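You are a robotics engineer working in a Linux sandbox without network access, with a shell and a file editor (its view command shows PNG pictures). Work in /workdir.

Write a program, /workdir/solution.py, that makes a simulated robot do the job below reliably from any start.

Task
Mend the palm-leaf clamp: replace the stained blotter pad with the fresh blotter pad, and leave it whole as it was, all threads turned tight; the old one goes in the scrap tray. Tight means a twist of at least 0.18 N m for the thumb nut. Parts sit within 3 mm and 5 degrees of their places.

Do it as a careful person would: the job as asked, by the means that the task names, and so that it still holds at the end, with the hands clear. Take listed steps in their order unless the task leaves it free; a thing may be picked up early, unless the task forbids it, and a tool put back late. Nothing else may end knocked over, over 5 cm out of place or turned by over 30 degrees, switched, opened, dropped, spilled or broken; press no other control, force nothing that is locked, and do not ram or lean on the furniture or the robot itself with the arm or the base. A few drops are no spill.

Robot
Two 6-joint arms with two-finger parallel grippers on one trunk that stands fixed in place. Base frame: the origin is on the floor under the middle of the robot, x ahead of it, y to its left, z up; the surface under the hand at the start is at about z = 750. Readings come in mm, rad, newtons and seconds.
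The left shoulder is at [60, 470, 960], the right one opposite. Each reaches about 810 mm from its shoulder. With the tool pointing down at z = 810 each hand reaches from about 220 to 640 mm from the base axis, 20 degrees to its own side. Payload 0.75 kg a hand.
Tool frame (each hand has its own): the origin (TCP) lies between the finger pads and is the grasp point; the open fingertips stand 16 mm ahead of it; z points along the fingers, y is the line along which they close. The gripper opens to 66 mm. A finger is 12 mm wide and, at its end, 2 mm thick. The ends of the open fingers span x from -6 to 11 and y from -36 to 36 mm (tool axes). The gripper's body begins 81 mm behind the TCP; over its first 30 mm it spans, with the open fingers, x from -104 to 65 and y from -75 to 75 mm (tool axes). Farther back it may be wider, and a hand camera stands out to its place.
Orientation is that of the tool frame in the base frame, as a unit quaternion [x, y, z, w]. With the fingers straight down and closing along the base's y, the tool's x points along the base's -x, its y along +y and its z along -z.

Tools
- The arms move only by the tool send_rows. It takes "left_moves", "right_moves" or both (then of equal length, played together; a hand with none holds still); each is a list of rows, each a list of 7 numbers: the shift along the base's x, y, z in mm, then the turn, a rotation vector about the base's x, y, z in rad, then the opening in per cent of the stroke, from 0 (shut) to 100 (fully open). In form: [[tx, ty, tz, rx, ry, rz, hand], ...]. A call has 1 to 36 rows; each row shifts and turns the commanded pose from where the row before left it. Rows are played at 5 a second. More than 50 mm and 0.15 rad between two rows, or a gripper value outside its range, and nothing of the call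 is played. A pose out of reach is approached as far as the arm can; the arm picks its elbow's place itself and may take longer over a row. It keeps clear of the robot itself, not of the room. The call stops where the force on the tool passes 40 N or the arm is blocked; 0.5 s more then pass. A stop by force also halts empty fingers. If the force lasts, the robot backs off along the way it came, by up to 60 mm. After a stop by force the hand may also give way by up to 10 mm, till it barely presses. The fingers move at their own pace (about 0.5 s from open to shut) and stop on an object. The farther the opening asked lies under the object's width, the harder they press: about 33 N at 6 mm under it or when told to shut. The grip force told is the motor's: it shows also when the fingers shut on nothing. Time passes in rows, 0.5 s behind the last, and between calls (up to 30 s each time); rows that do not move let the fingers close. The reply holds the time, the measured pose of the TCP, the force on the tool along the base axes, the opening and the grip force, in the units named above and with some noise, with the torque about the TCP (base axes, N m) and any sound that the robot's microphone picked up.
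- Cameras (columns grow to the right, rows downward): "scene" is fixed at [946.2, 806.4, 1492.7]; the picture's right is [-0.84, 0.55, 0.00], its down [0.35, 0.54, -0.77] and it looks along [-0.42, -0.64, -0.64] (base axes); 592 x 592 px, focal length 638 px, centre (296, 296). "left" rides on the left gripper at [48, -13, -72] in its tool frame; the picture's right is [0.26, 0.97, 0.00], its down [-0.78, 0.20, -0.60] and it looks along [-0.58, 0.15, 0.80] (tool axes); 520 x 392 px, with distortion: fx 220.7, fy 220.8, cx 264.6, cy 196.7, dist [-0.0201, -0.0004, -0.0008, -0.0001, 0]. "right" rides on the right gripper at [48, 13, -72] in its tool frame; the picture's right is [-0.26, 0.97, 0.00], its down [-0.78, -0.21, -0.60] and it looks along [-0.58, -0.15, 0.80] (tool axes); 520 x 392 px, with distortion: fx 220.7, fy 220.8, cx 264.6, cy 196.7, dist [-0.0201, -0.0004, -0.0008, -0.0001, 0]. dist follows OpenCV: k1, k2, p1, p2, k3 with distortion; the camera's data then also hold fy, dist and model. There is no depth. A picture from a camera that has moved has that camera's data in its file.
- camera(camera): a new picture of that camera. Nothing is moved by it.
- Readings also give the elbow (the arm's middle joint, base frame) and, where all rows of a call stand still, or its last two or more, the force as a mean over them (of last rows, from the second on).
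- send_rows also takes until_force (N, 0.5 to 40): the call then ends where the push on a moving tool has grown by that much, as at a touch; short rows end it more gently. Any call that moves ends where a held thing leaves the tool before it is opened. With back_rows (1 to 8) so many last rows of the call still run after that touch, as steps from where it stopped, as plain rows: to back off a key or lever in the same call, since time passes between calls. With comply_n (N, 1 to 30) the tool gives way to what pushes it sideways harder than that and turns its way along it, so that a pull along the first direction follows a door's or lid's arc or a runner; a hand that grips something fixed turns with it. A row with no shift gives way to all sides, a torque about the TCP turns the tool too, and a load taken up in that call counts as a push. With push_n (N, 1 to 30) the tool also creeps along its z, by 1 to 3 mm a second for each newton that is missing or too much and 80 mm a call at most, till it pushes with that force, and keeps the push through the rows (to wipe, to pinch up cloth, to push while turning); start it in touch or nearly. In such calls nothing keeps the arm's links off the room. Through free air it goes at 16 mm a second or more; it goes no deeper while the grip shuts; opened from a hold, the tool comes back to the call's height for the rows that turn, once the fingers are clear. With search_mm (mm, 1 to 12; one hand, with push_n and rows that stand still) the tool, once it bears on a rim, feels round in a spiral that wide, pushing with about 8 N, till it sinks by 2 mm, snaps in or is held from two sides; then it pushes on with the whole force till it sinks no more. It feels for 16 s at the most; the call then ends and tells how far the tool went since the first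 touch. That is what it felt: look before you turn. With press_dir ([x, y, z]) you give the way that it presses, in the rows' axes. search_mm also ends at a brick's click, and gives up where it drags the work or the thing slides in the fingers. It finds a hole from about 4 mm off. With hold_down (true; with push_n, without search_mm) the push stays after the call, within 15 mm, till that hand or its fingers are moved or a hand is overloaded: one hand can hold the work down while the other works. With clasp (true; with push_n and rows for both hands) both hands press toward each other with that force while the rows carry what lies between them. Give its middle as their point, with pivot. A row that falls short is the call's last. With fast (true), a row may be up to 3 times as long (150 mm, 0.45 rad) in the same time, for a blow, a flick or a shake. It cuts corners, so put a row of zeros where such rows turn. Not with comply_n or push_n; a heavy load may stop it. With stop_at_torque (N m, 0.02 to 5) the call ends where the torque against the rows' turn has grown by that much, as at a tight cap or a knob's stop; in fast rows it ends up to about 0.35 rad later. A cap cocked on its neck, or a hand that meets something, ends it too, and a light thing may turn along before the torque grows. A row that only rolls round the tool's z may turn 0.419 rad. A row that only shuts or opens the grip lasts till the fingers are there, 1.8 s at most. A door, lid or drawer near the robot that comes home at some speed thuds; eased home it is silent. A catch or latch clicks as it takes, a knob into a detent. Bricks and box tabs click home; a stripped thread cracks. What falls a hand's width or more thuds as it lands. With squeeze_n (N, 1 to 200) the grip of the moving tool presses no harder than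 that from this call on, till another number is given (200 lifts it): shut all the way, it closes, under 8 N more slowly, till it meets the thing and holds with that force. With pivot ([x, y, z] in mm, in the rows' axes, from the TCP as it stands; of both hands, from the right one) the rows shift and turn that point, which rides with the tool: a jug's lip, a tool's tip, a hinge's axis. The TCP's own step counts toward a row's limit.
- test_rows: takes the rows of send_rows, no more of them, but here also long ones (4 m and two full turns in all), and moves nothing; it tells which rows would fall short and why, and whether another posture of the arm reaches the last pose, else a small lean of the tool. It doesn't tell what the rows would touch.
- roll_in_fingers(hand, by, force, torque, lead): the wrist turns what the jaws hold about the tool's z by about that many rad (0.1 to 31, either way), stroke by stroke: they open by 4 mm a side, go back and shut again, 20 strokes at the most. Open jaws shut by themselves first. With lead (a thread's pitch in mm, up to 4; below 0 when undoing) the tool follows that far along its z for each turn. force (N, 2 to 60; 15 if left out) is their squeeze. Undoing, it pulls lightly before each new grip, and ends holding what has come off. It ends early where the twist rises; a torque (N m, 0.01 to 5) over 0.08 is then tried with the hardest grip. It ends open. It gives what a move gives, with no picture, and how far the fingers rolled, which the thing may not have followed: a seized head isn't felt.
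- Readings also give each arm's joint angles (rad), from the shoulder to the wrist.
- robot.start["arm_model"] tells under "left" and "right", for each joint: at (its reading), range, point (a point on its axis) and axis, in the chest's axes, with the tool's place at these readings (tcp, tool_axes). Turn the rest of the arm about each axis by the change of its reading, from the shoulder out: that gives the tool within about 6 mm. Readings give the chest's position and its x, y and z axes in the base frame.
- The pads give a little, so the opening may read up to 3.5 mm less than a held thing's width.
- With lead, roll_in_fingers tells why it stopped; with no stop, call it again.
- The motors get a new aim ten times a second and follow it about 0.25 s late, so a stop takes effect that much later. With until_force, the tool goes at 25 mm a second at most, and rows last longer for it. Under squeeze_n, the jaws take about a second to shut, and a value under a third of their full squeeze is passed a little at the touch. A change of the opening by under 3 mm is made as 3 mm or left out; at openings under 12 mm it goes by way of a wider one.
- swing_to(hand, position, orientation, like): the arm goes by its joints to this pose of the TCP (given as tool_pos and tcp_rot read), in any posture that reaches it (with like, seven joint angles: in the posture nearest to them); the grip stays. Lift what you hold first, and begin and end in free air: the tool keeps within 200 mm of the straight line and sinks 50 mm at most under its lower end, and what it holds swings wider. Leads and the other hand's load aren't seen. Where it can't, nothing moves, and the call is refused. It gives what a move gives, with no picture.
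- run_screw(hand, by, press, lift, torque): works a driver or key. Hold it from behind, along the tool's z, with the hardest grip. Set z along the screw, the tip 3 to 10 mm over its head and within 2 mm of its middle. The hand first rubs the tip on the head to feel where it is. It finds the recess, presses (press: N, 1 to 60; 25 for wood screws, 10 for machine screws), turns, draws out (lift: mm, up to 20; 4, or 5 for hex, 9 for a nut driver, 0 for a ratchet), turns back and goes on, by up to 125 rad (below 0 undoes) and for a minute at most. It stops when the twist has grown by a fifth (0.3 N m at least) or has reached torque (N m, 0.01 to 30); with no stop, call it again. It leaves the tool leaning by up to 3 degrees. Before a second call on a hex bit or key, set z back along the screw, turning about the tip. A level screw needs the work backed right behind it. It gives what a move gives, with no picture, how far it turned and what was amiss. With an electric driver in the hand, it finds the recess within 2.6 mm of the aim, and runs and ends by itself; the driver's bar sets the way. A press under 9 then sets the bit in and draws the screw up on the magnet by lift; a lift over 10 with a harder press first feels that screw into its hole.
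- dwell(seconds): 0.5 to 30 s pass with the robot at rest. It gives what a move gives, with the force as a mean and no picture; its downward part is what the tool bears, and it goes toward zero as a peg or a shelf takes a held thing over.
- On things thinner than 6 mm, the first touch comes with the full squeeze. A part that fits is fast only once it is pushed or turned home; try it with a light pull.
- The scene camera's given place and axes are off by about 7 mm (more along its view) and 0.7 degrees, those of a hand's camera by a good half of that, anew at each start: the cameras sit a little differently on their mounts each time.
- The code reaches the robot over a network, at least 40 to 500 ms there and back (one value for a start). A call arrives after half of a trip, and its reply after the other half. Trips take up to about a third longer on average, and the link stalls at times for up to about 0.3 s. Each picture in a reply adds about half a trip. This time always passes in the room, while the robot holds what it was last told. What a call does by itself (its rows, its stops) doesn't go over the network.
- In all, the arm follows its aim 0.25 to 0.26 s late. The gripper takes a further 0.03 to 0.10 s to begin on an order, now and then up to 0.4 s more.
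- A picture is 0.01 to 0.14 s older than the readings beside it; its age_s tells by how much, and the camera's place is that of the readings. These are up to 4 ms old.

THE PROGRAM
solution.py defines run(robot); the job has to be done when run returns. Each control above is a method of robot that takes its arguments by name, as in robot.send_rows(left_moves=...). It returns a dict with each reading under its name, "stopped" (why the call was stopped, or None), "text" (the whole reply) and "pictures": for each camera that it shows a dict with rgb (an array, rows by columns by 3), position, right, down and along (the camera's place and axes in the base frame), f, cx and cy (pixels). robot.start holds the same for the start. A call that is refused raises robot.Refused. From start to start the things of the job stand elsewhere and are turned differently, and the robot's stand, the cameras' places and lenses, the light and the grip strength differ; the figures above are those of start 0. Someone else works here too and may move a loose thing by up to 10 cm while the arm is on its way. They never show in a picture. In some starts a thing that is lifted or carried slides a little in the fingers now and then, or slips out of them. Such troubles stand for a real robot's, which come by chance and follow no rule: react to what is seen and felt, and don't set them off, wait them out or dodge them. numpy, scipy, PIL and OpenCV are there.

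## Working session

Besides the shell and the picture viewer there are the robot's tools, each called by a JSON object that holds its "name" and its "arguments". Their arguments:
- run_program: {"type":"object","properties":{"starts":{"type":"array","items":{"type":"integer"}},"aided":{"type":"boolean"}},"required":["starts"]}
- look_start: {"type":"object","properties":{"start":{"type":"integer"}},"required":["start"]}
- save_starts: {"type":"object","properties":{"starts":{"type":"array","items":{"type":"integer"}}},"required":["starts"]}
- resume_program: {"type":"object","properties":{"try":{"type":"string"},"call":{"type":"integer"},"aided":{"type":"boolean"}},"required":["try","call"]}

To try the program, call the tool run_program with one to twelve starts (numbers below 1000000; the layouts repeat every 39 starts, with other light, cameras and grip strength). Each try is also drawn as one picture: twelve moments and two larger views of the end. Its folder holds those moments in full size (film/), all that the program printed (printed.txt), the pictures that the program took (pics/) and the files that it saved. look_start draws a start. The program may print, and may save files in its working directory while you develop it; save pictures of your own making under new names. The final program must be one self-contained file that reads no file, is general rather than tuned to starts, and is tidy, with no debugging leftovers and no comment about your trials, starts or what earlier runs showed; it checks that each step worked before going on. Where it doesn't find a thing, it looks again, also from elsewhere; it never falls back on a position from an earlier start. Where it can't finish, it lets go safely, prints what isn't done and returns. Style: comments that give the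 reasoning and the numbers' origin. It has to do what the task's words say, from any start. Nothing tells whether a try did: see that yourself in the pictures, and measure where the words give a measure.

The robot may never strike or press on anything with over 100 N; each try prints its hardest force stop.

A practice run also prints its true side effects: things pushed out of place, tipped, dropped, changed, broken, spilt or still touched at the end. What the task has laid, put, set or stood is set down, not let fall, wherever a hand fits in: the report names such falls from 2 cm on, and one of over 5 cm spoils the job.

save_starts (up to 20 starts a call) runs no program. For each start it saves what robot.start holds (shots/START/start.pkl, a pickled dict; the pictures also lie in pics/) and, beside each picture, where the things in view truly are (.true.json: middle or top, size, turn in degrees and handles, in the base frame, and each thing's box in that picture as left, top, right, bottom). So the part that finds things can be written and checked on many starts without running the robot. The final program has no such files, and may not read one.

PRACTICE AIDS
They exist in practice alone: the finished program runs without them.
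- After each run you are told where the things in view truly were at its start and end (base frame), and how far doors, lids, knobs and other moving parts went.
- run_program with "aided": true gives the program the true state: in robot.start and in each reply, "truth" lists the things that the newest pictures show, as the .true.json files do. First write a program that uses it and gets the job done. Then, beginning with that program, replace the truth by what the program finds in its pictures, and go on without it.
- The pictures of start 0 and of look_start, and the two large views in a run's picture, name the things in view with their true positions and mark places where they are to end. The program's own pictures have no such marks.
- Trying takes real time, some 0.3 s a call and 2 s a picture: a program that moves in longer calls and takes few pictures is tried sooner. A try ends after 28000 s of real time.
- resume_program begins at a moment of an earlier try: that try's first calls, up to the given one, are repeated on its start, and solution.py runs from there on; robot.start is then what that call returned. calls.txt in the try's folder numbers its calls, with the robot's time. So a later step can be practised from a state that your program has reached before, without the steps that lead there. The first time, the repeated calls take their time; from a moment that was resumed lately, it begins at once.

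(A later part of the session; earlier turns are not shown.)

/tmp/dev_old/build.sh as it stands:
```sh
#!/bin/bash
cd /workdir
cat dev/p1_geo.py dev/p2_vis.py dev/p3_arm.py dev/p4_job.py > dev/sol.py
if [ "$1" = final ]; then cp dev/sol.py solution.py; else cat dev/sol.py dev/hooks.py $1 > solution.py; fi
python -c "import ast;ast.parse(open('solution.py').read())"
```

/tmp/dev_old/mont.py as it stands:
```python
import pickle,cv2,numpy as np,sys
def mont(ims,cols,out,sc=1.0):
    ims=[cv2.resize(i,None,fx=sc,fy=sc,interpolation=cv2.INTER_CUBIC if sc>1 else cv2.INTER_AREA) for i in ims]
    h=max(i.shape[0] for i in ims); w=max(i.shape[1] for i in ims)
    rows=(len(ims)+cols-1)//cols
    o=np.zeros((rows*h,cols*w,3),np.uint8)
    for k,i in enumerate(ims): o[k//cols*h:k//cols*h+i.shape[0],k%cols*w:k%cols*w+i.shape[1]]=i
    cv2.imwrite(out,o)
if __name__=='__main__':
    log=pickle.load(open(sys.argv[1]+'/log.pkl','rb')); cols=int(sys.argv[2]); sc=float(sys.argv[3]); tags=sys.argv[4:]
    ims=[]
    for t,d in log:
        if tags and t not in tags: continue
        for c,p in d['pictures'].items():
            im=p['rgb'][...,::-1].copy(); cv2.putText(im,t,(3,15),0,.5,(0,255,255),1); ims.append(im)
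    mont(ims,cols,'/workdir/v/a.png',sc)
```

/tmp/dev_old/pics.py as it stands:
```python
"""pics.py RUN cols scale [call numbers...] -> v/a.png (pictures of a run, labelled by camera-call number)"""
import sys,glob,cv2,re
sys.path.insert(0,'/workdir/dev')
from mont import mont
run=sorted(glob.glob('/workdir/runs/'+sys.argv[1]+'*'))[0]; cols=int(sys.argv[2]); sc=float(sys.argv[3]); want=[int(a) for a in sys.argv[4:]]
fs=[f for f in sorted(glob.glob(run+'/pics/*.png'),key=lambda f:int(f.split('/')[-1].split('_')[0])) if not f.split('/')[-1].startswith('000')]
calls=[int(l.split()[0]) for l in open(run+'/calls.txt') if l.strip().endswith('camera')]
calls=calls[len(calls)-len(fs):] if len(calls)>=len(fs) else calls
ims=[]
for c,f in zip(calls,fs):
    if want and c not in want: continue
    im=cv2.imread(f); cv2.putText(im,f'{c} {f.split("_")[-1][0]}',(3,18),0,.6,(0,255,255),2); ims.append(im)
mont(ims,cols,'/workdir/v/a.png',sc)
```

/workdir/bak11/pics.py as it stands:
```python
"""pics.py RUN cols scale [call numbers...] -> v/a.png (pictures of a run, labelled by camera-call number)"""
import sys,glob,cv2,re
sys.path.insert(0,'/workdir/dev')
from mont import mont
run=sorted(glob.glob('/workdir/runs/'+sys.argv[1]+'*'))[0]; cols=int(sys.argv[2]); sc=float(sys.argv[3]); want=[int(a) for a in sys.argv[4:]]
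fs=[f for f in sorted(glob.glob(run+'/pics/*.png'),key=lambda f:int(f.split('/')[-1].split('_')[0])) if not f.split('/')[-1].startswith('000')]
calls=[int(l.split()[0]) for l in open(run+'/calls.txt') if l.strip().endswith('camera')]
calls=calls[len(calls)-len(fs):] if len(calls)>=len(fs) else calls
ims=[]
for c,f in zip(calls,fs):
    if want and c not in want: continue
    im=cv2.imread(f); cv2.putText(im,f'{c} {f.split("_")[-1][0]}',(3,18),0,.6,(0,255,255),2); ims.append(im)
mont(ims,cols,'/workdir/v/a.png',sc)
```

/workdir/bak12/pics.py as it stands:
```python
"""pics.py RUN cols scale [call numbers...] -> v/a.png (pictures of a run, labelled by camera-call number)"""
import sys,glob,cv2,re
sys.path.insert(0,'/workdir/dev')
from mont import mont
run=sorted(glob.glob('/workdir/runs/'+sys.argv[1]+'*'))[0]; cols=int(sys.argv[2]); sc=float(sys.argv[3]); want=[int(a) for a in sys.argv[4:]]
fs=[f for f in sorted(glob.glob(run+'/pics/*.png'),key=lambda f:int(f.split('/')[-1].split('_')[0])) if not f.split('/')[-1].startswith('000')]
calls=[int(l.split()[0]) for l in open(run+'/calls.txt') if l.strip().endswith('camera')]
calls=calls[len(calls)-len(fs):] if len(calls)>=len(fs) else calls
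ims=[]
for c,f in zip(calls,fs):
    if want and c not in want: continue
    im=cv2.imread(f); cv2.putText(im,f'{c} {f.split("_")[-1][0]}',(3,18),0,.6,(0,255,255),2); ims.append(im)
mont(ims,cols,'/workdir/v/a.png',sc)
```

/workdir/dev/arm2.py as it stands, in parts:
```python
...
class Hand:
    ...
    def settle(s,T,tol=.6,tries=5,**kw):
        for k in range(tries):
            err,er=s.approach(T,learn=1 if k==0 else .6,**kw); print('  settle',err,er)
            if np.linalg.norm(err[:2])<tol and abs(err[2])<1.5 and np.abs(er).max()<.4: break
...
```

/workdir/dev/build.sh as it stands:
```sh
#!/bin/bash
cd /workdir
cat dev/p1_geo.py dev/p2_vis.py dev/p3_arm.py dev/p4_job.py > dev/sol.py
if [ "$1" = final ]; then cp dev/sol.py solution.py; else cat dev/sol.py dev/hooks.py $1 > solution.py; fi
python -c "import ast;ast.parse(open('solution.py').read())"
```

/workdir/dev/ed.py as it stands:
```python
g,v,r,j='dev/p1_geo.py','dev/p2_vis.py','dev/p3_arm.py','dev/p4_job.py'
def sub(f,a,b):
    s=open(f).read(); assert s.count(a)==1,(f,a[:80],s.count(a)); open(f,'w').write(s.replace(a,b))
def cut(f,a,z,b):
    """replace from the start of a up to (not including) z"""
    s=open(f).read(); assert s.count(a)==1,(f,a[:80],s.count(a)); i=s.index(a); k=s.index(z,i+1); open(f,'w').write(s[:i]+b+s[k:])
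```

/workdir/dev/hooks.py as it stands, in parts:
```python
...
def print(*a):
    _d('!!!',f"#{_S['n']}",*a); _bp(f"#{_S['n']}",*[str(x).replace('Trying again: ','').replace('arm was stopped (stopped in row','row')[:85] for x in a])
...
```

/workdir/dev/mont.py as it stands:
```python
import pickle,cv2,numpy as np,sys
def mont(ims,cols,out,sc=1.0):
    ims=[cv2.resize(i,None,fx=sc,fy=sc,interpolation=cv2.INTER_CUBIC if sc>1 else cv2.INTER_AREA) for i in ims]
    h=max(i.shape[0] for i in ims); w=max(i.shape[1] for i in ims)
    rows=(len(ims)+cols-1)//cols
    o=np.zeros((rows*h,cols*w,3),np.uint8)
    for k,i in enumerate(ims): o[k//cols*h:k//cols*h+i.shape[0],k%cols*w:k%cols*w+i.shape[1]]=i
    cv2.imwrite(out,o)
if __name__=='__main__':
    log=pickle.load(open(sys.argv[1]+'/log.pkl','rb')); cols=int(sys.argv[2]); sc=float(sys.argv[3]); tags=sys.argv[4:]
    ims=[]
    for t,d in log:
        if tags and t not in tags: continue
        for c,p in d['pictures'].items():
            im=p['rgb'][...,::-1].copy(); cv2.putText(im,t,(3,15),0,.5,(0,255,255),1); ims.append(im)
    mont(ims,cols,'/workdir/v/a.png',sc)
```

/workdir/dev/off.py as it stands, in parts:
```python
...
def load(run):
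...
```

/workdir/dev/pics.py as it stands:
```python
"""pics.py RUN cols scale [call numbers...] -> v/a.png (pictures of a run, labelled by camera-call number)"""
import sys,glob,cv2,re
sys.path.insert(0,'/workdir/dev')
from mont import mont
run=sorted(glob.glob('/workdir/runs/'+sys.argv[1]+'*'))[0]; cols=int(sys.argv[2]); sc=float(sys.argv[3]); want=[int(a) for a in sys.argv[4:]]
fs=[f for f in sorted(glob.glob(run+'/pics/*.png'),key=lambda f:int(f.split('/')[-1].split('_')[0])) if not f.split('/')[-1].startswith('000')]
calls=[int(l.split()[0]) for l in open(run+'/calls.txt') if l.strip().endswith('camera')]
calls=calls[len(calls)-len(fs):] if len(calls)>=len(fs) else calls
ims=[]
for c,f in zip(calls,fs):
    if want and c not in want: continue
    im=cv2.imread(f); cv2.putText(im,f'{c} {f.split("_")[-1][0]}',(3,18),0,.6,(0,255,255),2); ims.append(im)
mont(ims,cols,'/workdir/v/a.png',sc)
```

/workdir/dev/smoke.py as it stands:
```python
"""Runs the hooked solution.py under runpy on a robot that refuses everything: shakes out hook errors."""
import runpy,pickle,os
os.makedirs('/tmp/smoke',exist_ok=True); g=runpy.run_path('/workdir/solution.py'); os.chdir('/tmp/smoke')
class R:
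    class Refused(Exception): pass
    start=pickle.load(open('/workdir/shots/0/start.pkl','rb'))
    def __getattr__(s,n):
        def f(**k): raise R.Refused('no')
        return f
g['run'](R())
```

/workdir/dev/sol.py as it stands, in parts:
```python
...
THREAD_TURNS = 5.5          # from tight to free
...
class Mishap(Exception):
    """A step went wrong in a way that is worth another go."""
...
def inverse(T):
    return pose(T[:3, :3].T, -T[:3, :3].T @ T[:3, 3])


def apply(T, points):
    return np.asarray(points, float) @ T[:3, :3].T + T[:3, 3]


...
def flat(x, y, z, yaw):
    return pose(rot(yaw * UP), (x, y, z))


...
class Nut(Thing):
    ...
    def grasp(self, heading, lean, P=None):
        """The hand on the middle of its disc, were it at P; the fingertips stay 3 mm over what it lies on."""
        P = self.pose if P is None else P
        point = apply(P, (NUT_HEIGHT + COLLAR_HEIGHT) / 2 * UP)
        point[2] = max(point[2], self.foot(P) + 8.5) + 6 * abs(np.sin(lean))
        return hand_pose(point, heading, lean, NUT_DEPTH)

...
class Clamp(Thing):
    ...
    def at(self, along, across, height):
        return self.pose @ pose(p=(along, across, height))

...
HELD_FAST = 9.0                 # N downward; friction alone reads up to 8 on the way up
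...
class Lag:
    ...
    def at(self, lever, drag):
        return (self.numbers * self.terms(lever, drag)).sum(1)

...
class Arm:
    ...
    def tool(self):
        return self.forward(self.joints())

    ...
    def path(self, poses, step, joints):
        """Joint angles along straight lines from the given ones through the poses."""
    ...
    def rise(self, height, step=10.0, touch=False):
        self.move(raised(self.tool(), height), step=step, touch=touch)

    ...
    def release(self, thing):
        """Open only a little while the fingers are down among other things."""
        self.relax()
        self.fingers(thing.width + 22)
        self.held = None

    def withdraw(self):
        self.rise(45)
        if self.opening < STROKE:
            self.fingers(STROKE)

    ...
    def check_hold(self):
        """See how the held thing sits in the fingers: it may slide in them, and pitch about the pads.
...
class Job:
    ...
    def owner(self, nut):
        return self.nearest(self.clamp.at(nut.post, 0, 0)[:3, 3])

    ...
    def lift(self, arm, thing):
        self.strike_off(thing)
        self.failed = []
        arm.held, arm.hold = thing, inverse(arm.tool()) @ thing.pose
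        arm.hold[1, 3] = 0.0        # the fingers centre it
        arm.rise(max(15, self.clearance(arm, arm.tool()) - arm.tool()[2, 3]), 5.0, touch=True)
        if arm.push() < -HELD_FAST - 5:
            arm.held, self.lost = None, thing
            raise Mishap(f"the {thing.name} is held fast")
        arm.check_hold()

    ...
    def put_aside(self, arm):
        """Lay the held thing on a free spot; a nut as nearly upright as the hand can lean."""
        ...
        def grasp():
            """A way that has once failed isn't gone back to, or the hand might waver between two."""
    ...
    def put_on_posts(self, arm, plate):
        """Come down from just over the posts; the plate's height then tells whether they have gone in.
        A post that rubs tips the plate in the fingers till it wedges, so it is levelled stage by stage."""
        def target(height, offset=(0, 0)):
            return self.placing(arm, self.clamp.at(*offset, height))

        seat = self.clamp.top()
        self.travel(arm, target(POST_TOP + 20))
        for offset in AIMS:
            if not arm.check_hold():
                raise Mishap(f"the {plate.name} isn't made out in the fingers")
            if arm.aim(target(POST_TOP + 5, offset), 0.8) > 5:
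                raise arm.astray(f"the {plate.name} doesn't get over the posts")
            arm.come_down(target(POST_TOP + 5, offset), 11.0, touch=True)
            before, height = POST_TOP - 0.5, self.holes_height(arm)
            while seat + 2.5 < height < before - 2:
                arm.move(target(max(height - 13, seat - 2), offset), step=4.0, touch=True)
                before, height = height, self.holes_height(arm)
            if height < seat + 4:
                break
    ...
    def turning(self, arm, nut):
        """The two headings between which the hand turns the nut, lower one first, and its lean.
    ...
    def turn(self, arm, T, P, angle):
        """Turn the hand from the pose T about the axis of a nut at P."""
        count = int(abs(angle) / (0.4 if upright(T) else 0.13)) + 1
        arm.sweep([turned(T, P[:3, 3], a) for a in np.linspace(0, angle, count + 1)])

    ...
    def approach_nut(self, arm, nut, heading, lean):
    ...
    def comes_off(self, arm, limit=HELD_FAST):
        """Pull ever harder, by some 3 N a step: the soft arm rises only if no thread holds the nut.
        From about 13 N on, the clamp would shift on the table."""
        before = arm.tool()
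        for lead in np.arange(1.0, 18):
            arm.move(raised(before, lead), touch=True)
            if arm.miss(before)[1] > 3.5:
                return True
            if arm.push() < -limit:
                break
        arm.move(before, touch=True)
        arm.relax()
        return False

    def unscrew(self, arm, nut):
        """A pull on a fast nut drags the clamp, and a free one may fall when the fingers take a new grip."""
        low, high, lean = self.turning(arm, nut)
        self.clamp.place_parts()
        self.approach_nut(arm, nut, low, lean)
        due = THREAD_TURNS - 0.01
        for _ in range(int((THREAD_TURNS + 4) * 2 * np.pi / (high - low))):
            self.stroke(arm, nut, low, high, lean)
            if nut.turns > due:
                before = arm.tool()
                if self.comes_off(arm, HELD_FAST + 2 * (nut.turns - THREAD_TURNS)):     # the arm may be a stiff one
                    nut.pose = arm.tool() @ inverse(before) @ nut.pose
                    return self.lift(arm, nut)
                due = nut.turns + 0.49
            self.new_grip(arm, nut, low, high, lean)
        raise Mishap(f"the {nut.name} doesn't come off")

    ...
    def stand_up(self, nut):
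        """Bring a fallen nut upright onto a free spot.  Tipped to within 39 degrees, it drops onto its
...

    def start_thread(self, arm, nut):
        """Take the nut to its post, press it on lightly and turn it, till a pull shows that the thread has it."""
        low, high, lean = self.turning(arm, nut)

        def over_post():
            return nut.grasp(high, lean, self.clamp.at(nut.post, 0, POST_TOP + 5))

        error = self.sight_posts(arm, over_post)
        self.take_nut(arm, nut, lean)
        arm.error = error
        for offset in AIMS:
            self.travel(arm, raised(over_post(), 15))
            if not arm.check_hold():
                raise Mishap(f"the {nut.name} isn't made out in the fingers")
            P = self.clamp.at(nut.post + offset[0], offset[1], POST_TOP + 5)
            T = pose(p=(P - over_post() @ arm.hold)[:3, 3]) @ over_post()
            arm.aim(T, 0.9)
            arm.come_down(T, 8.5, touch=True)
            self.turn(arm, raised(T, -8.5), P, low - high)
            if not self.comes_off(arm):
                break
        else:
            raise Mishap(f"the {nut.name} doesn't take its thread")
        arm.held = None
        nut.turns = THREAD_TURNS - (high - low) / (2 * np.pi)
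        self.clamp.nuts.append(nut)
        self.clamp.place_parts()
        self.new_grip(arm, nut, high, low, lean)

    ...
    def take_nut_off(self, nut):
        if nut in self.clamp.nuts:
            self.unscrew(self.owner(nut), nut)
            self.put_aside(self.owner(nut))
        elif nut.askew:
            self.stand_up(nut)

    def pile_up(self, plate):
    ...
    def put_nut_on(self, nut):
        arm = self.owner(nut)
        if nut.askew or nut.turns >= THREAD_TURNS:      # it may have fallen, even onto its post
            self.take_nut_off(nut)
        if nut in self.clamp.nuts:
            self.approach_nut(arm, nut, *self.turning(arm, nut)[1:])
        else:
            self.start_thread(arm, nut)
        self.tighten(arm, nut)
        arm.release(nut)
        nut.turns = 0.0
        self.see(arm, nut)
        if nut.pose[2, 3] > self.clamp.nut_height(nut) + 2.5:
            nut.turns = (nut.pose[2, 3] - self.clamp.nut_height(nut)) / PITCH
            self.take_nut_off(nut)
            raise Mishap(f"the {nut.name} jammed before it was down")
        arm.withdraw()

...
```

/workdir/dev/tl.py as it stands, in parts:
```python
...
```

View /workdir/v/a.png

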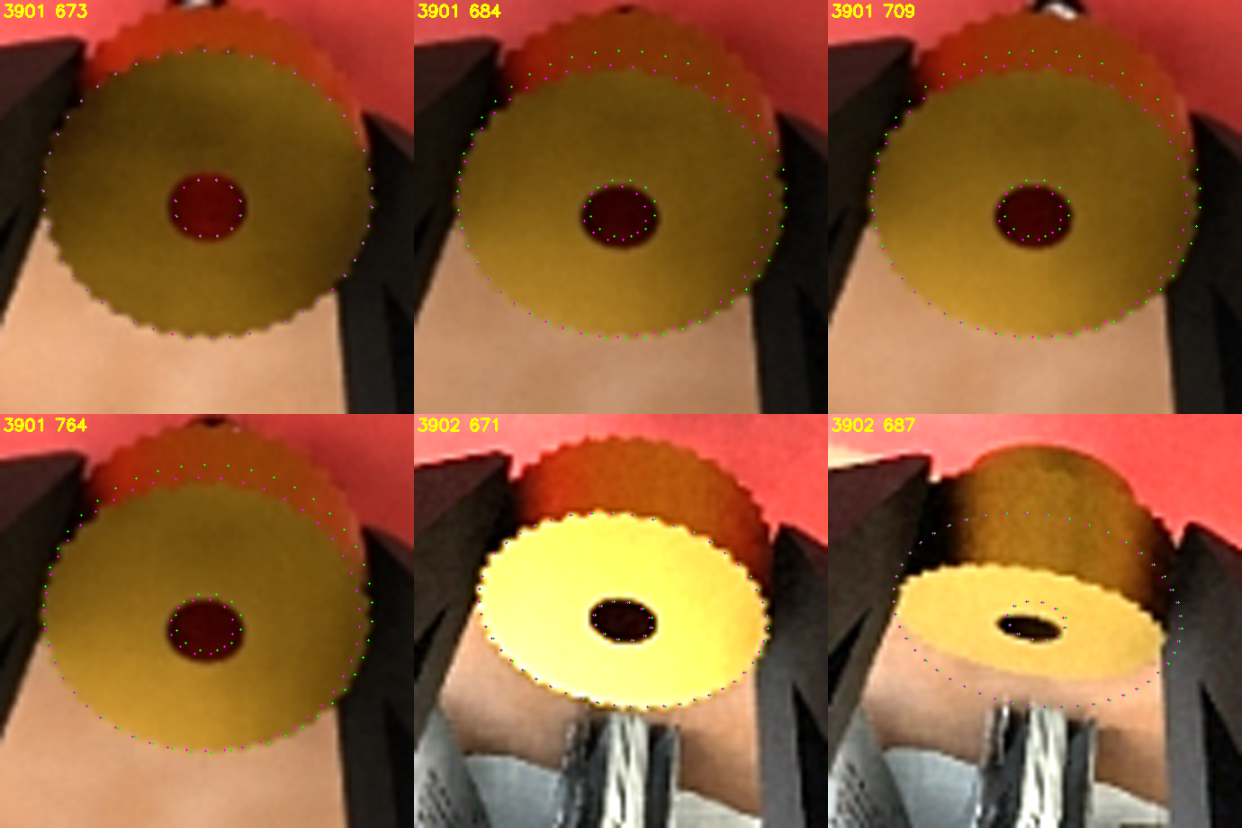

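```bash
cd /workdir
python - <<'E'
import sys; sys.path.insert(0,'dev')
from ed import *
sub(j,'''        arm.hold[1, 3] = 0.0        # the fingers centre it
''','''        arm.hold[1, 3] = 0.0        # the fingers centre it
        if isinstance(thing, Nut):      # like a plate's, its y is to lie along the line that it may pitch about
            arm.hold = arm.hold @ flat(0, 0, 0, np.arctan2(-arm.hold[1, 0], arm.hold[1, 1]))
''')
sub(j,'''    def unscrew(self, arm, nut):
''','''    def pull_off(self, arm, nut, limit=HELD_FAST):
        """Lift the gripped nut off its post, unless the thread holds it.  Tells whether it came."""
        before = arm.tool()
        free = self.comes_off(arm, limit)
        if free:
            nut.pose, nut.turns = arm.tool() @ inverse(before) @ nut.pose, THREAD_TURNS
            self.lift(arm, nut)
        return free

    def unscrew(self, arm, nut):
''')
sub(j,'''                before = arm.tool()
                if self.comes_off(arm, HELD_FAST + 2 * (nut.turns - THREAD_TURNS)):     # the arm may be a stiff one
                    nut.pose = arm.tool() @ inverse(before) @ nut.pose
                    return self.lift(arm, nut)
''','''                if self.pull_off(arm, nut, HELD_FAST + 2 * (nut.turns - THREAD_TURNS)):     # the arm may be a stiff one
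                    return
''')
sub(j,'''    def start_thread(self, arm, nut):
''','''    def settle(self, nut):
        """After a mishap a nut may lie anyhow, or sit on its post: loose, or on the very end of the thread,
        where it binds against undoing.  So it is turned on; then the thread has it, or it can be put aside."""
        if nut.askew:
            self.stand_up(nut)
        elif nut in self.clamp.nuts and nut.turns >= THREAD_TURNS:
            arm = self.owner(nut)
            low, high, lean = self.turning(arm, nut)
            self.approach_nut(arm, nut, high, lean)
            self.turn(arm, nut.grasp(high, lean), nut.pose, low - high)
            if self.pull_off(arm, nut):
                self.put_aside(arm)
            else:
                nut.turns = THREAD_TURNS - (high - low) / (2 * np.pi)
                arm.release(nut)
                arm.withdraw()

    def start_thread(self, arm, nut):
''')
sub(j,'''            if not arm.check_hold():
                raise Mishap(f"the {nut.name} isn't made out in the fingers")
            P = self.clamp.at(nut.post + offset[0]''','''            if not arm.check_hold() or (over_post() @ arm.hold)[2, 2] < np.cos(0.1):      # a miss may tip it
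                raise Mishap(f"the {nut.name} doesn't sit straight in the fingers")
            P = self.clamp.at(nut.post + offset[0]''')
sub(j,'''        else:
            raise Mishap(f"the {nut.name} doesn't take its thread")
''','''        else:
            arm.rise(15, 5.0, touch=True)
            raise Mishap(f"the {nut.name} doesn't take its thread")
''')
sub(j,'''        if nut in self.clamp.nuts:
            self.unscrew(self.owner(nut), nut)
            self.put_aside(self.owner(nut))
        elif nut.askew:
            self.stand_up(nut)
''','''        self.settle(nut)
        if nut in self.clamp.nuts:
            self.unscrew(self.owner(nut), nut)
            self.put_aside(self.owner(nut))
''')
sub(j,'''        if nut.askew or nut.turns >= THREAD_TURNS:      # it may have fallen, even onto its post
            self.take_nut_off(nut)
''','''        self.settle(nut)
''')
E
dev/build.sh; cat > /tmp/h3.py <<'E'
import sys; sys.path.insert(0,'/workdir/dev')
from off import *
def hold(run,calls,lean=0.):
    job,V=load(run); nut=job.nuts[0]
    for k,c in enumerate(calls):
        arm,view=V(c,26.3)
        if k==0:
            P=S.flat(0,0,750,0); G=nut.grasp(arm.heading,lean,P); arm.hold=S.inverse(G)@P
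            arm.hold = arm.hold @ S.flat(0, 0, 0, np.arctan2(-arm.hold[1, 0], arm.hold[1, 1]))
        arm.held=nut; arm.view=lambda picture=None,view=view:view
        M.clear(); ok=arm.check_hold(); del arm.view
        print(run,c,ok,[m[0] for m in M],S.apply(arm.hold,(0,0,0)),S.apply(arm.hold,(0,0,16)),np.arccos((G@arm.hold)[2,2]).round(3))
hold('044_start3901',[671,673,684,695,709,721])
hold('044_start3901',[852,854]); hold('044_start3901',[948,950])
hold('044_start3902',[669,671,687],0.3); hold('044_start3902',[715,717],0.3)
E
python /tmp/h3.py; python dev/tl.py 044_start3904 405 450; cat dev/aims.py
```

```text
044_start3901 671 True [0.98] [ 0.89  0.11 22.4 ] [0.84 0.13 6.4 ] 0.003
044_start3901 673 True [1.0] [ 0.95  0.07 22.43] [0.88 0.09 6.43] 0.004
044_start3901 684 True [0.63, 0.88, 0.66, 1.0] [ 2.08  0.08 21.79] [0.14 0.08 5.91] 0.122
044_start3901 695 True [1.0] [ 2.08  0.09 21.74] [0.15 0.08 5.85] 0.121
044_start3901 709 True [1.0] [ 2.06  0.1  21.79] [0.14 0.09 5.91] 0.12
044_start3901 721 True [1.0] [ 1.98  0.13 21.85] [0.08 0.12 5.97] 0.119
044_start3901 852 True [1.0] [ 1.43  0.13 22.37] [1.41 0.15 6.37] 0.002
044_start3901 854 True [1.0] [ 1.3   0.04 22.55] [1.28 0.07 6.55] 0.002
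044_start3901 948 True [1.0] [ 0.32  0.1  23.43] [0.24 0.11 7.43] 0.005
044_start3901 950 True [1.0] [ 0.06  0.18 23.96] [-0.09  0.22  7.96] 0.01
044_start3902 669 True [1.0] [ 3.05  0.13 23.83] [-1.76  0.11  8.57] 0.006
044_start3902 671 True [1.0] [ 2.85  0.01 24.16] [-1.99 -0.03  8.91] 0.008
044_start3902 687 True [0.68, 0.0, 0.73, 0.64, 0.0, 1.0] [ 3.08  0.11 26.42] [-5.8   0.08 13.11] 0.288
044_start3902 715 True [1.0] [ 2.85 -0.03 23.2 ] [-1.92 -0.04  7.92] 0.002
044_start3902 717 True [1.0] [ 2.72 -0.05 23.37] [-2.05 -0.01  8.1 ] 0.004
406L 256,280,821 h-88 l1 | 408L 411,143,884 h-89 l1 | 411L 410,140,859 h-88 l1 | 413L 410,141,846 h-89 l1 | 415L 411,140,843 h-88 l1 | 419L 409,141,887 h-88 l1 | 421L 408,184,900 h2 l1 | 423L 410,184,870 h2 l1 | 425L 408,184,868 h2 l1 | 427L 261,112,823 h-89 l1 | 429L 261,111,779 h-88 l1 | 431L 260,111,771 h-88 l1 | 434L 260,111,805 h-88 l1 | 436L 410,183,885 h1 l1 | 445L 407,184,883 h1 l1 | 449L 259,112,797 h-89 l1 | 
"""aims.py PREFIX..: number of tries per put_on_posts / start_thread"""
import sys,glob,re,collections
C={'plate':collections.Counter(),'nut':collections.Counter()}
for p in sys.argv[1:]:
  for f in sorted(glob.glob(f'/workdir/runs/{p}*/dbg.txt')):
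    t=open(f).read()
    for m in re.finditer(r'#(\d+) t=\S+ (put_on_posts|start_thread) (.*)\n',t):
        rest=t[m.end():]
        rest=re.split(r'\n===|\n!!!| tighten ',rest)[0]
        n=len(re.findall(r'down\* ',rest))
        k='plate' if m[2]=='put_on_posts' else 'nut'
        C[k][n]+=1
        if n>2: print(f.split('/')[-2],m[1],m[3],n)
for k in C: print(k,sorted(C[k].items()))
```

```bash
cd /workdir && python dev/tl.py 044_start3901 170 400 | fold -w 200; echo; python dev/tl.py 044_start3902 380 470 | fold -w 200
```

```text
171L 460,49,862 h-90 l4 | 173L 459,50,857 h-91 l3 | 178L 460,48,860 h-90 l4 | 180L 459,49,863 h-90 l4 | 182L 460,50,862 h-90 l4 | 184L 459,50,856 h-90 l3 | 186L 459,50,859 h-90 l4 | 191L 459,48,860 h-
90 l4 | 196L 459,49,860 h-91 l4 | 201L 460,49,861 h-90 l4 | 206L 460,49,861 h-90 l3 | 211L 460,50,861 h-90 l4 | 216L 460,49,862 h-90 l4 | 221L 460,48,862 h-90 l4 | 223L 459,50,860 h-90 l4 | 228L 459,4
8,862 h-91 l4 | 230L 460,50,861 h-91 l3 | 235L 460,48,863 h-90 l4 | 237L 460,50,862 h-90 l4 | 242L 460,49,863 h-90 l4 | 244L 459,50,863 h-90 l4 | 249L 459,48,863 h-90 l4 | 254L 460,50,863 h-90 l4 | 25
9L 458,48,863 h-90 l4 | 261L 458,50,859 h-90 l3 | 263L 460,50,861 h-90 l4 | 268L 459,49,864 h-90 l4 | 269L 459,49,864 h-90 l4 | 273L 459,48,925 h-90 l4 | 275L 456,40,903 h-99 l14 | 277L 458,38,867 h-9
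8 l15 | 279L 458,38,863 h-98 l15 | 282L 458,37,890 h-98 l15 | 284L 295,94,802 h-89 l46 | 292L 292,98,820 h-89 l46 | 293L 292,98,820 h-89 l46 | 295L 290,94,823 h-88 l0 | 298L 289,96,777 h-89 l0 | 300L 
289,94,771 h-88 l0 | 303L 289,94,803 h-88 l0 | 305L 290,88,796 h-88 l1 | 312L 288,89,816 h-89 l0 | 313L 289,89,816 h-89 l0 | 315L 460,133,902 h-89 l1 | 318L 459,134,856 h-89 l1 | 322L 458,134,889 h-89
 l1 | 324L 288,294,796 h-89 l0 | 330L 291,292,819 h-89 l2 | 332L 461,136,885 h-89 l1 | 335L 459,134,841 h-89 l1 | 339L 459,134,889 h-89 l1 | 341L 290,293,813 h-89 l1 | 347L 289,292,831 h-88 l1 | 349L 
461,135,874 h-88 l1 | 351L 459,134,832 h-89 l1 | 355L 458,136,885 h-89 l1 | 357L 290,292,822 h-89 l0 | 363L 290,290,842 h-89 l1 | 365L 458,135,862 h-89 l1 | 367L 459,133,818 h-88 l0 | 371L 459,134,886
 h-88 l1 | 373L 306,-53,795 h-89 l1 | 380L 311,-54,812 h-88 l0 | 383R 312,-90,823 h91 l2 | 385R 313,-90,780 h91 l2 | 389R 312,-91,820 h92 l2 | 391R 327,-250,812 h91 l1 | 393R 426,-248,810 h90 l2 | 395
R 430,-244,798 h90 l2 | 400R 432,-246,818 h91 l2 | 

381R 374,-117,820 h89 l1 | 383R 375,-278,810 h91 l1 | 385R 479,-271,807 h92 l1 | 387R 482,-270,795 h91 l0 | 392R 481,-240,818 h91 l0 | 394R 595,-285,821 h95 l2 | 398R 583,-276,780 h92 l2 | 401R 582,-2
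73,780 h92 l2 | 402R 582,-273,780 h92 l2 | 406R 581,-273,819 h92 l2 | 408R 337,-82,794 h91 l1 | 414R 338,-80,814 h91 l1 | 417L 514,139,895 h-89 l1 | 419L 512,137,865 h-89 l1 | 421L 336,-34,827 h-89 l1
 | 423L 343,-42,781 h-89 l1 | 427L 342,-42,795 h-88 l2 | 429L 514,136,885 h-88 l1 | 435L 512,136,859 h-88 l1 | 437L 513,136,849 h-88 l1 | 439L 513,135,846 h-89 l3 | 441L 512,136,866 h-88 l4 | 448L 513
,134,858 h-89 l9 | 450L 513,134,848 h-89 l9 | 452L 512,133,837 h-89 l9 | 454L 512,134,824 h-89 l9 | 456L 513,134,815 h-89 l9 | 458L 513,134,808 h-89 l9 | 462L 513,134,850 h-89 l9 | 464L 513,137,898 h-
89 l1 | 466L 513,137,873 h-89 l1 | 468L 342,322,858 h-89 l1 | 
```

```bash
cd /workdir && (timeout 500 python dev/smoke.py 2>&1 | tail -5); cat dev/hooks.py | head -80
```

```text
#0 no.
#0 Giving up: 10 tries weren't enough.  Not done: find the clamp, the tray and the fresh
#0 On the way out: no.
#0 On the way out: no.
END None

# ======== DEV HOOKS
import pickle as _pk, copy as _cp, time as _tm, os as _os, traceback as _tb
np.set_printoptions(precision=2,suppress=True,linewidth=250)
_LOG=[]; _LAG=[]; _S=dict(truth=None,n=0,match=[],job=None,pic=None,f=None,extra=0)
_bp=print
def _d(*a):
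    if _S['f'] is None: _S['f']=open('dbg.txt','w')
    _bp(*a,file=_S['f'],flush=True)
def print(*a):
    _d('!!!',f"#{_S['n']}",*a); _bp(f"#{_S['n']}",*[str(x).replace('Trying again: ','').replace('arm was stopped (stopped in row','row')[:85] for x in a])
_NAMES={'clamp':'clamp bed','stained pad':'stained blotter pad','fresh pad':'fresh blotter pad','top pad':'blotter pad','pale bundle':'pale leaf bundle','board':'clamp board','scrap tray':'scrap tray','left nut':'thumb nut','right nut':'thumb nut'}
class _Rob:
    def __init__(s,r): s.r=r; s.start=r.start; s.Refused=r.Refused
    def __getattr__(s,n):
        def f(**k):
            d=getattr(s.r,n)(**k); _S['n']+=1
            if n=='camera':
                _S['truth']=d.get('truth'); p=dict(d['pictures'][k['camera']]); p['rgb']=cv2.imencode('.png',p['rgb'])[1]; _S['pic']=p
            else: _S['t']=d.get('t')
            if d.get('stopped'): _d('   STOP',_S['n'],d['stopped'][:90])
            for l in d.get('text','').split('\n'):
                if 'sound' in l or 'heard' in l or 'short' in l or 'reach' in l: _d('   SOUND',_S['n'],l[:200])
            return d
        return f
def _true(thing,near=None):
    c=[t for t in _S['truth'] or [] if t['name']==_NAMES.get(thing.name) and 'centre' in t]
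    if not c: return None
    if near is not None: c.sort(key=lambda t:np.linalg.norm(np.array(t['centre'])-near))
    return c[0]
def _tt(thing,near):
    t=_true(thing,near); return '' if t is None else f"true {t['centre']} {t['yaw']} {t['tilt']}"
_match=match
def match(view,thing,place,x,prior,expected=None):
    r=_match(view,thing,place,x,prior,expected); _S['match'].append((round(float(r[2]),2),int(r[0]@prior@r[0]))); return r
_locate=Arm.locate
def locate(self,thing,radius=15.,turn=.12,still=False,view=None,around=None):
    view=view or self.view(); _S['match']=[]; st=_pk.dumps((self,thing)); t0=_tm.process_time()
    ok=_locate(self,thing,radius,turn,still,view,around)
    _LOG.append(dict(kind='locate',n=_S['n'],pic=_S['pic'],state=st,args=(radius,turn,still),around=around,ok=ok,truth=_S['truth'],gap=view.gap,joints=view.joints,pose=thing.pose))
    P=thing.pose
    _d(f"  #{_S['n']} see {self.name[0]} {thing.name}",'still' if still else '','askew' if thing.askew else '',sorted(_S['match'])[::-1][:2],'OK' if ok else 'FAIL',
      *([] if P is None else [P[:3,3].round(1),round(np.degrees(yaw_of(P)),1)]),_tt(thing,None if P is None else P[:3,3]),'err',np.degrees(self.error).round(2),f'{_tm.process_time()-t0:.1f}s')
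    return ok
Arm.locate=locate
_check=Arm.check_hold
def check_hold(self):
    _S['match']=[]; st=_pk.dumps((self,self.held)); H=self.hold; ok=None
    try:
        ok=_check(self); return ok
    finally:
        _LOG.append(dict(kind='hold',n=_S['n'],pic=_S['pic'],state=st,truth=_S['truth'],gap=self.gap(),joints=self.read_joints(),hold=self.hold))
        x=untwist(inverse(H)@self.hold); P=self.held_pose(); c=apply(P,(0,0,self.held.height/2))
        _d(f"  #{_S['n']} hold {self.held.name}",_S['match'],'OK' if ok else 'FAIL','gap',self.gap(),'moved',x[:3].round(1),np.degrees(x[3:]).round(1),'at',c.round(1),'tilt',np.degrees(P[:2,2]).round(1),_tt(self.held,c))
Arm.check_hold=check_hold
_fo=Arm.follow
def follow(self,path,noise=None,settle=False):
    j0=self.read_joints(); num=self.lag.numbers.copy(); d0=self.drag.copy()
    try: _fo(self,path,noise,settle)
    finally:
        _LAG.append(dict(n=_S['n'],arm=self.name,start=j0,path=np.array(path)-self.error,end=self.read_joints(),cmd=self.read_joints(self.command),noise=noise,settle=settle,drag=self.drag.copy(),drag0=d0,F=self.reply[self.name+'_ft_force'],
            num=num,lever=self.lever(path[-1]),held=self.held and self.held.name,adrift=self.adrift))
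        T=self.forward(path[-1]); R=self.tool()
        _d(f"     #{_S['n']} {'down' if settle else 'move'}{'' if noise else '*'}",self.name[0],T[:3,3].round(0),'miss',(R[:3,3]-T[:3,3]).round(1),np.degrees(rotvec(R[:3,:3]@T[:3,:3].T)).round(1),'F',self.reply[self.name+'_ft_force'],'r',int(self.stretch(T)))
Arm.follow=follow
_sw=Arm.sweep
def sweep(self,poses):
    _sw(self,poses); T=self.tool()
    _d(f"     #{_S['n']} sweep",(T[:3,3]-poses[-1][:3,3]).round(1),np.degrees(rotvec(T[:3,:3]@poses[-1][:3,:3].T)).round(1),'F',self.reply[self.name+'_ft_force'],'Mz',self.reply[self.name+'_moment'][2],'gap',self.gap())
Arm.sweep=sweep
_gr=Arm.grip
def grip(self,thing):
    b=self.tool()[:3,3]
    try: _gr(self,thing)
    finally: _d(f"     #{_S['n']} grip",thing.name,'gap',self.gap(),'force',self.reply[self.name+'_grip_force'],'moved',(self.tool()[:3,3]-b).round(1))
Arm.grip=grip
def _gs(self):
    d=dict(self.__dict__); d.pop('robot',None); d['reply']={k:v for k,v in d['reply'].items() if k not in('pictures','truth','text','arm_model')}; return d
Arm.__getstate__=_gs
Job.__getstate__=lambda s:{k:v for k,v in s.__dict__.items() if k not in('robot','mishaps')}
```

```bash
cd /workdir && python dev/pics.py 044_start3902 3 0.8 381 383 385 387 392 394 398 401 402 406 408 414 && cp v/a.png v/b.png && python dev/pics.py 044_start3901 3 0.8 259 263 268 269 273 277
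```

```text
(no output)
```

View /workdir/v/b.png

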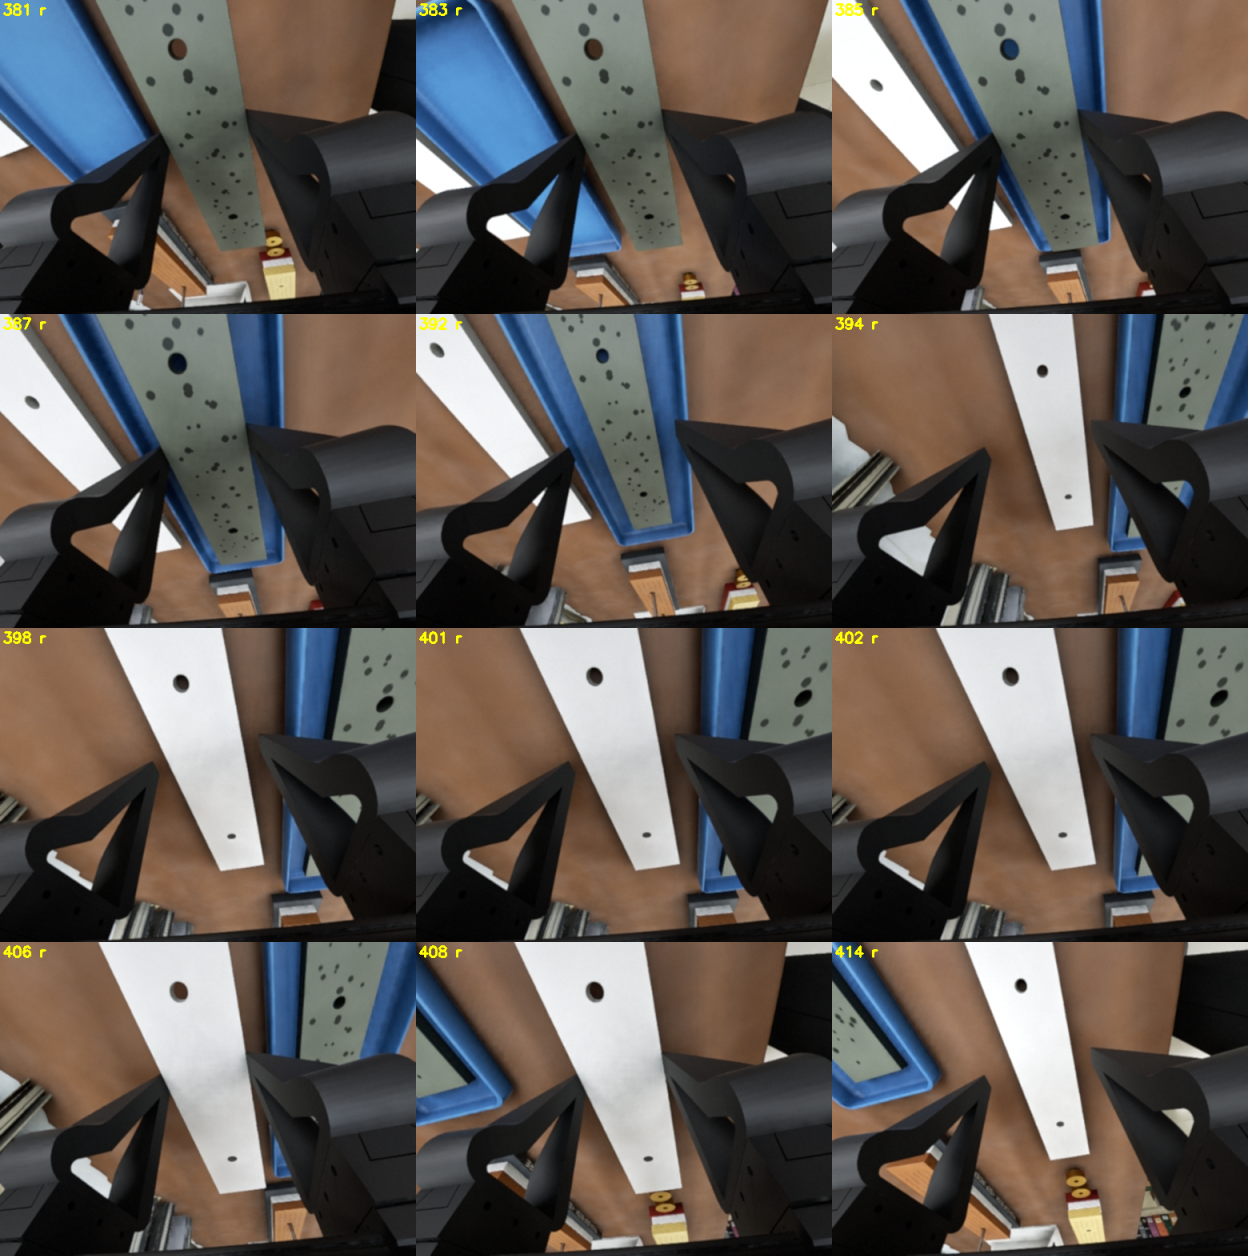

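View /workdir/v/a.png

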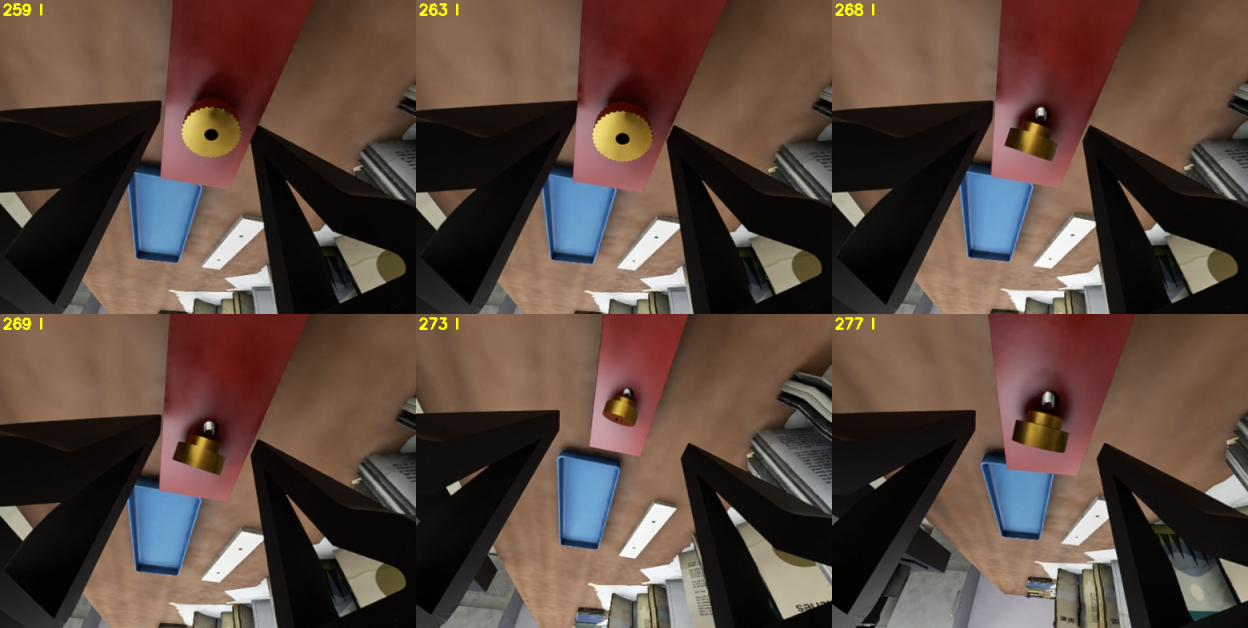

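```bash
cd /workdir && python dev/tl.py 044_start3901 60 180 | fold -w 200; sed -n 160,270p runs/044_start3901/calls.txt | awk '{d=$2-p; p=$2; printf "%s:%s%.1f ", $1, ($4=="camera"?"C":""), d}'; echo; python dev/tl.py 044_start3902 330 382 | fold -w 200
```

```text
60L 460,179,857 h-179 l0 | 62L 460,178,859 h-179 l0 | 67L 459,178,858 h-178 l0 | 72L 459,178,859 h-179 l0 | 74L 458,177,859 h-179 l0 | 79L 459,178,859 h-179 l0 | 81L 457,178,860 h-179 l0 | 86L 458,179
,861 h-179 l0 | 88L 459,178,861 h-179 l0 | 93L 458,179,862 h-179 l0 | 98L 458,179,862 h-178 l0 | 100L 458,178,862 h-179 l0 | 105L 458,178,862 h-179 l0 | 114L 457,180,896 h1 l0 | 116L 290,124,799 h-88 
l1 | 123L 289,125,818 h-89 l1 | 125L 459,51,907 h-90 l3 | 129L 459,49,864 h-91 l4 | 131L 459,50,856 h-90 l4 | 136L 459,48,859 h-90 l4 | 138L 459,50,857 h-90 l3 | 143L 460,48,860 h-91 l4 | 145L 459,50,
857 h-91 l3 | 150L 459,48,859 h-90 l4 | 152L 460,50,859 h-90 l4 | 157L 460,48,861 h-90 l4 | 159L 460,48,861 h-90 l4 | 164L 460,48,860 h-90 l4 | 169L 459,48,859 h-91 l4 | 171L 460,49,862 h-90 l4 | 173L
 459,50,857 h-91 l3 | 178L 460,48,860 h-90 l4 | 180L 459,49,863 h-90 l4 | 
160:276.3 161:3.4 162:1.5 163:3.4 164:C0.3 165:1.3 166:3.4 167:1.6 168:3.5 169:C0.2 170:3.0 171:C0.2 172:2.9 173:C0.3 174:1.3 175:3.4 176:1.6 177:3.4 178:C0.2 179:3.0 180:C0.2 181:3.0 182:C0.3 183:2.9 184:C0.3 185:3.0 186:C0.2 187:1.4 188:3.4 189:1.5 190:3.4 191:C0.3 192:1.3 193:3.4 194:1.6 195:3.5 196:C0.2 197:1.4 198:3.4 199:1.5 200:3.4 201:C0.3 202:1.3 203:3.4 204:1.6 205:3.4 206:C0.2 207:1.4 208:3.4 209:1.5 210:3.5 211:C0.3 212:1.3 213:3.6 214:1.6 215:3.4 216:C0.2 217:1.4 218:3.4 219:1.5 220:3.5 221:C0.3 222:2.9 223:C0.3 224:1.3 225:3.4 226:1.6 227:3.3 228:C0.3 229:3.0 230:C0.2 231:1.4 232:3.4 233:2.0 234:3.4 235:C0.2 236:2.9 237:C0.3 238:1.4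 239:3.3 240:1.6 241:3.4 242:C0.2 243:3.0 244:C0.3 245:1.3 246:3.4 247:1.6 248:3.5 249:C0.3 250:1.3 251:3.4 252:1.6 253:3.4 254:C0.2 255:1.4 256:3.4 257:1.5 258:3.4 259:C0.3 260:2.9 261:C0.3 262:2.9 263:C0.3 264:1.3 265:3.5 266:1.6 267:3.5 268:C0.2 269:C0.5 270:1.3 
331L 512,137,885 h-89 l2 | 333L 341,-31,794 h-89 l1 | 340L 343,-34,812 h-88 l1 | 343R 347,-79,823 h89 l2 | 345R 339,-74,777 h91 l1 | 351R 338,-71,778 h90 l1 | 355R 337,-74,795 h90 l1 | 357R 378,-255,8
08 h90 l1 | 359R 477,-268,807 h91 l1 | 361R 478,-268,794 h91 l1 | 366R 375,-119,793 h90 l1 | 373R 376,-120,812 h90 l6 | 375R 376,-118,824 h90 l2 | 377R 375,-119,780 h90 l2 | 381R 374,-117,820 h89 l1 |
 
```

```bash
cd /workdir && cat dev/un.py; for p in 036 037 038 039 040 041 042 043; do echo $p; python dev/un.py $p 2>&1 | tail -3 | cut -c1-400; done
```

```text
"""un.py PREFIX..: per unscrewing: strokes, true cumulative turn at each sighting, pulls, thuds"""
import sys,glob,re,numpy as np
n=0;th=0;rows=[]
for p in sys.argv[1:]:
  for f in sorted(glob.glob(f'/workdir/runs/{p}*/dbg.txt')):
    t=open(f).read()
    for part in t.split('STEP ')[1:]:
        if not re.match(r'take the \w+ nut off',part): continue
        part=re.split(r' set_down | recover ',part)[0]
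        yaw=-90;cum=0;out=[];k=0
        for l in part.split('\n'):
            m=re.search(r'see . \w+ nut.*OK.*true \[(.*)\] (\S+) (\d+) err',l)
            if m:
                y=float(m[2]); d=(y-yaw+60)%360-60; cum+=d; yaw=y; z=m[1].split(',')[2]
                if d>20: out.append(f'{cum/360:.2f}/{z.strip()[1:3]}'+('t'+m[3] if m[3]!='0' else ''))
            if 'sweep' in l and float(l.split('gap')[1])<30: k+=1
            if 'pull' in l: out.append(f'P{k}'+('+' if 'True' in l else '-'))
            if 'thud' in l: out.append('THUD'); th+=1
        n+=1; rows.append((f.split('/')[-2],part[9:14],k,out[-6:]))
print(n,'unscrewings',th,'thuds')
for r in rows:
    if len(sys.argv)<3 or 'THUD' in r[3] or sum(x[0]=='P' for x in r[3])!=1: print(*r[:3],*r[3])
036
036_start92 right 24 4.79/50 5.05/50 5.30/50 5.55/50 5.80/50 P24+
036_start94 left  12 3.44/48 3.94/49 4.43/49 4.93/50 5.43/50 P12+
036_start94 right 12 3.51/48 4.01/49 4.51/49 5.01/50 5.51/50 P12+
037
0 unscrewings 0 thuds
038
0 unscrewings 0 thuds
039
039_start149 right 12 3.49/48 3.99/49 4.48/49 4.98/50 5.45/50 P12+
039_start88 left  12 3.48/48 3.97/49 4.47/49 4.94/50 5.44/50 P12+
039_start88 right 12 3.49/48 3.98/49 4.48/49 4.98/50 5.47/50 P12+
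040
0 unscrewings 0 thuds
041
041_start1013 right 24 4.80/50 5.05/50 5.30/50 5.55/50 5.80/50 P24+
041_start1036 left  12 3.43/48 3.93/49 4.43/49 4.93/50 5.43/50 P12+
041_start1036 right 12 3.50/48 4.01/49 4.51/49 5.01/50 5.51/50 P12+
042
0 unscrewings 0 thuds
043
043_start2372 right 11 2.99/48 3.48/48 3.96/49 4.44/49 4.94/50 P11+
043_start2378 left  11 2.99/48 3.49/48 3.98/49 4.48/49 4.97/50 P11+
043_start2378 right 22 4.30/49 4.55/49 4.80/50 5.05/50 5.30/50 P22+
```

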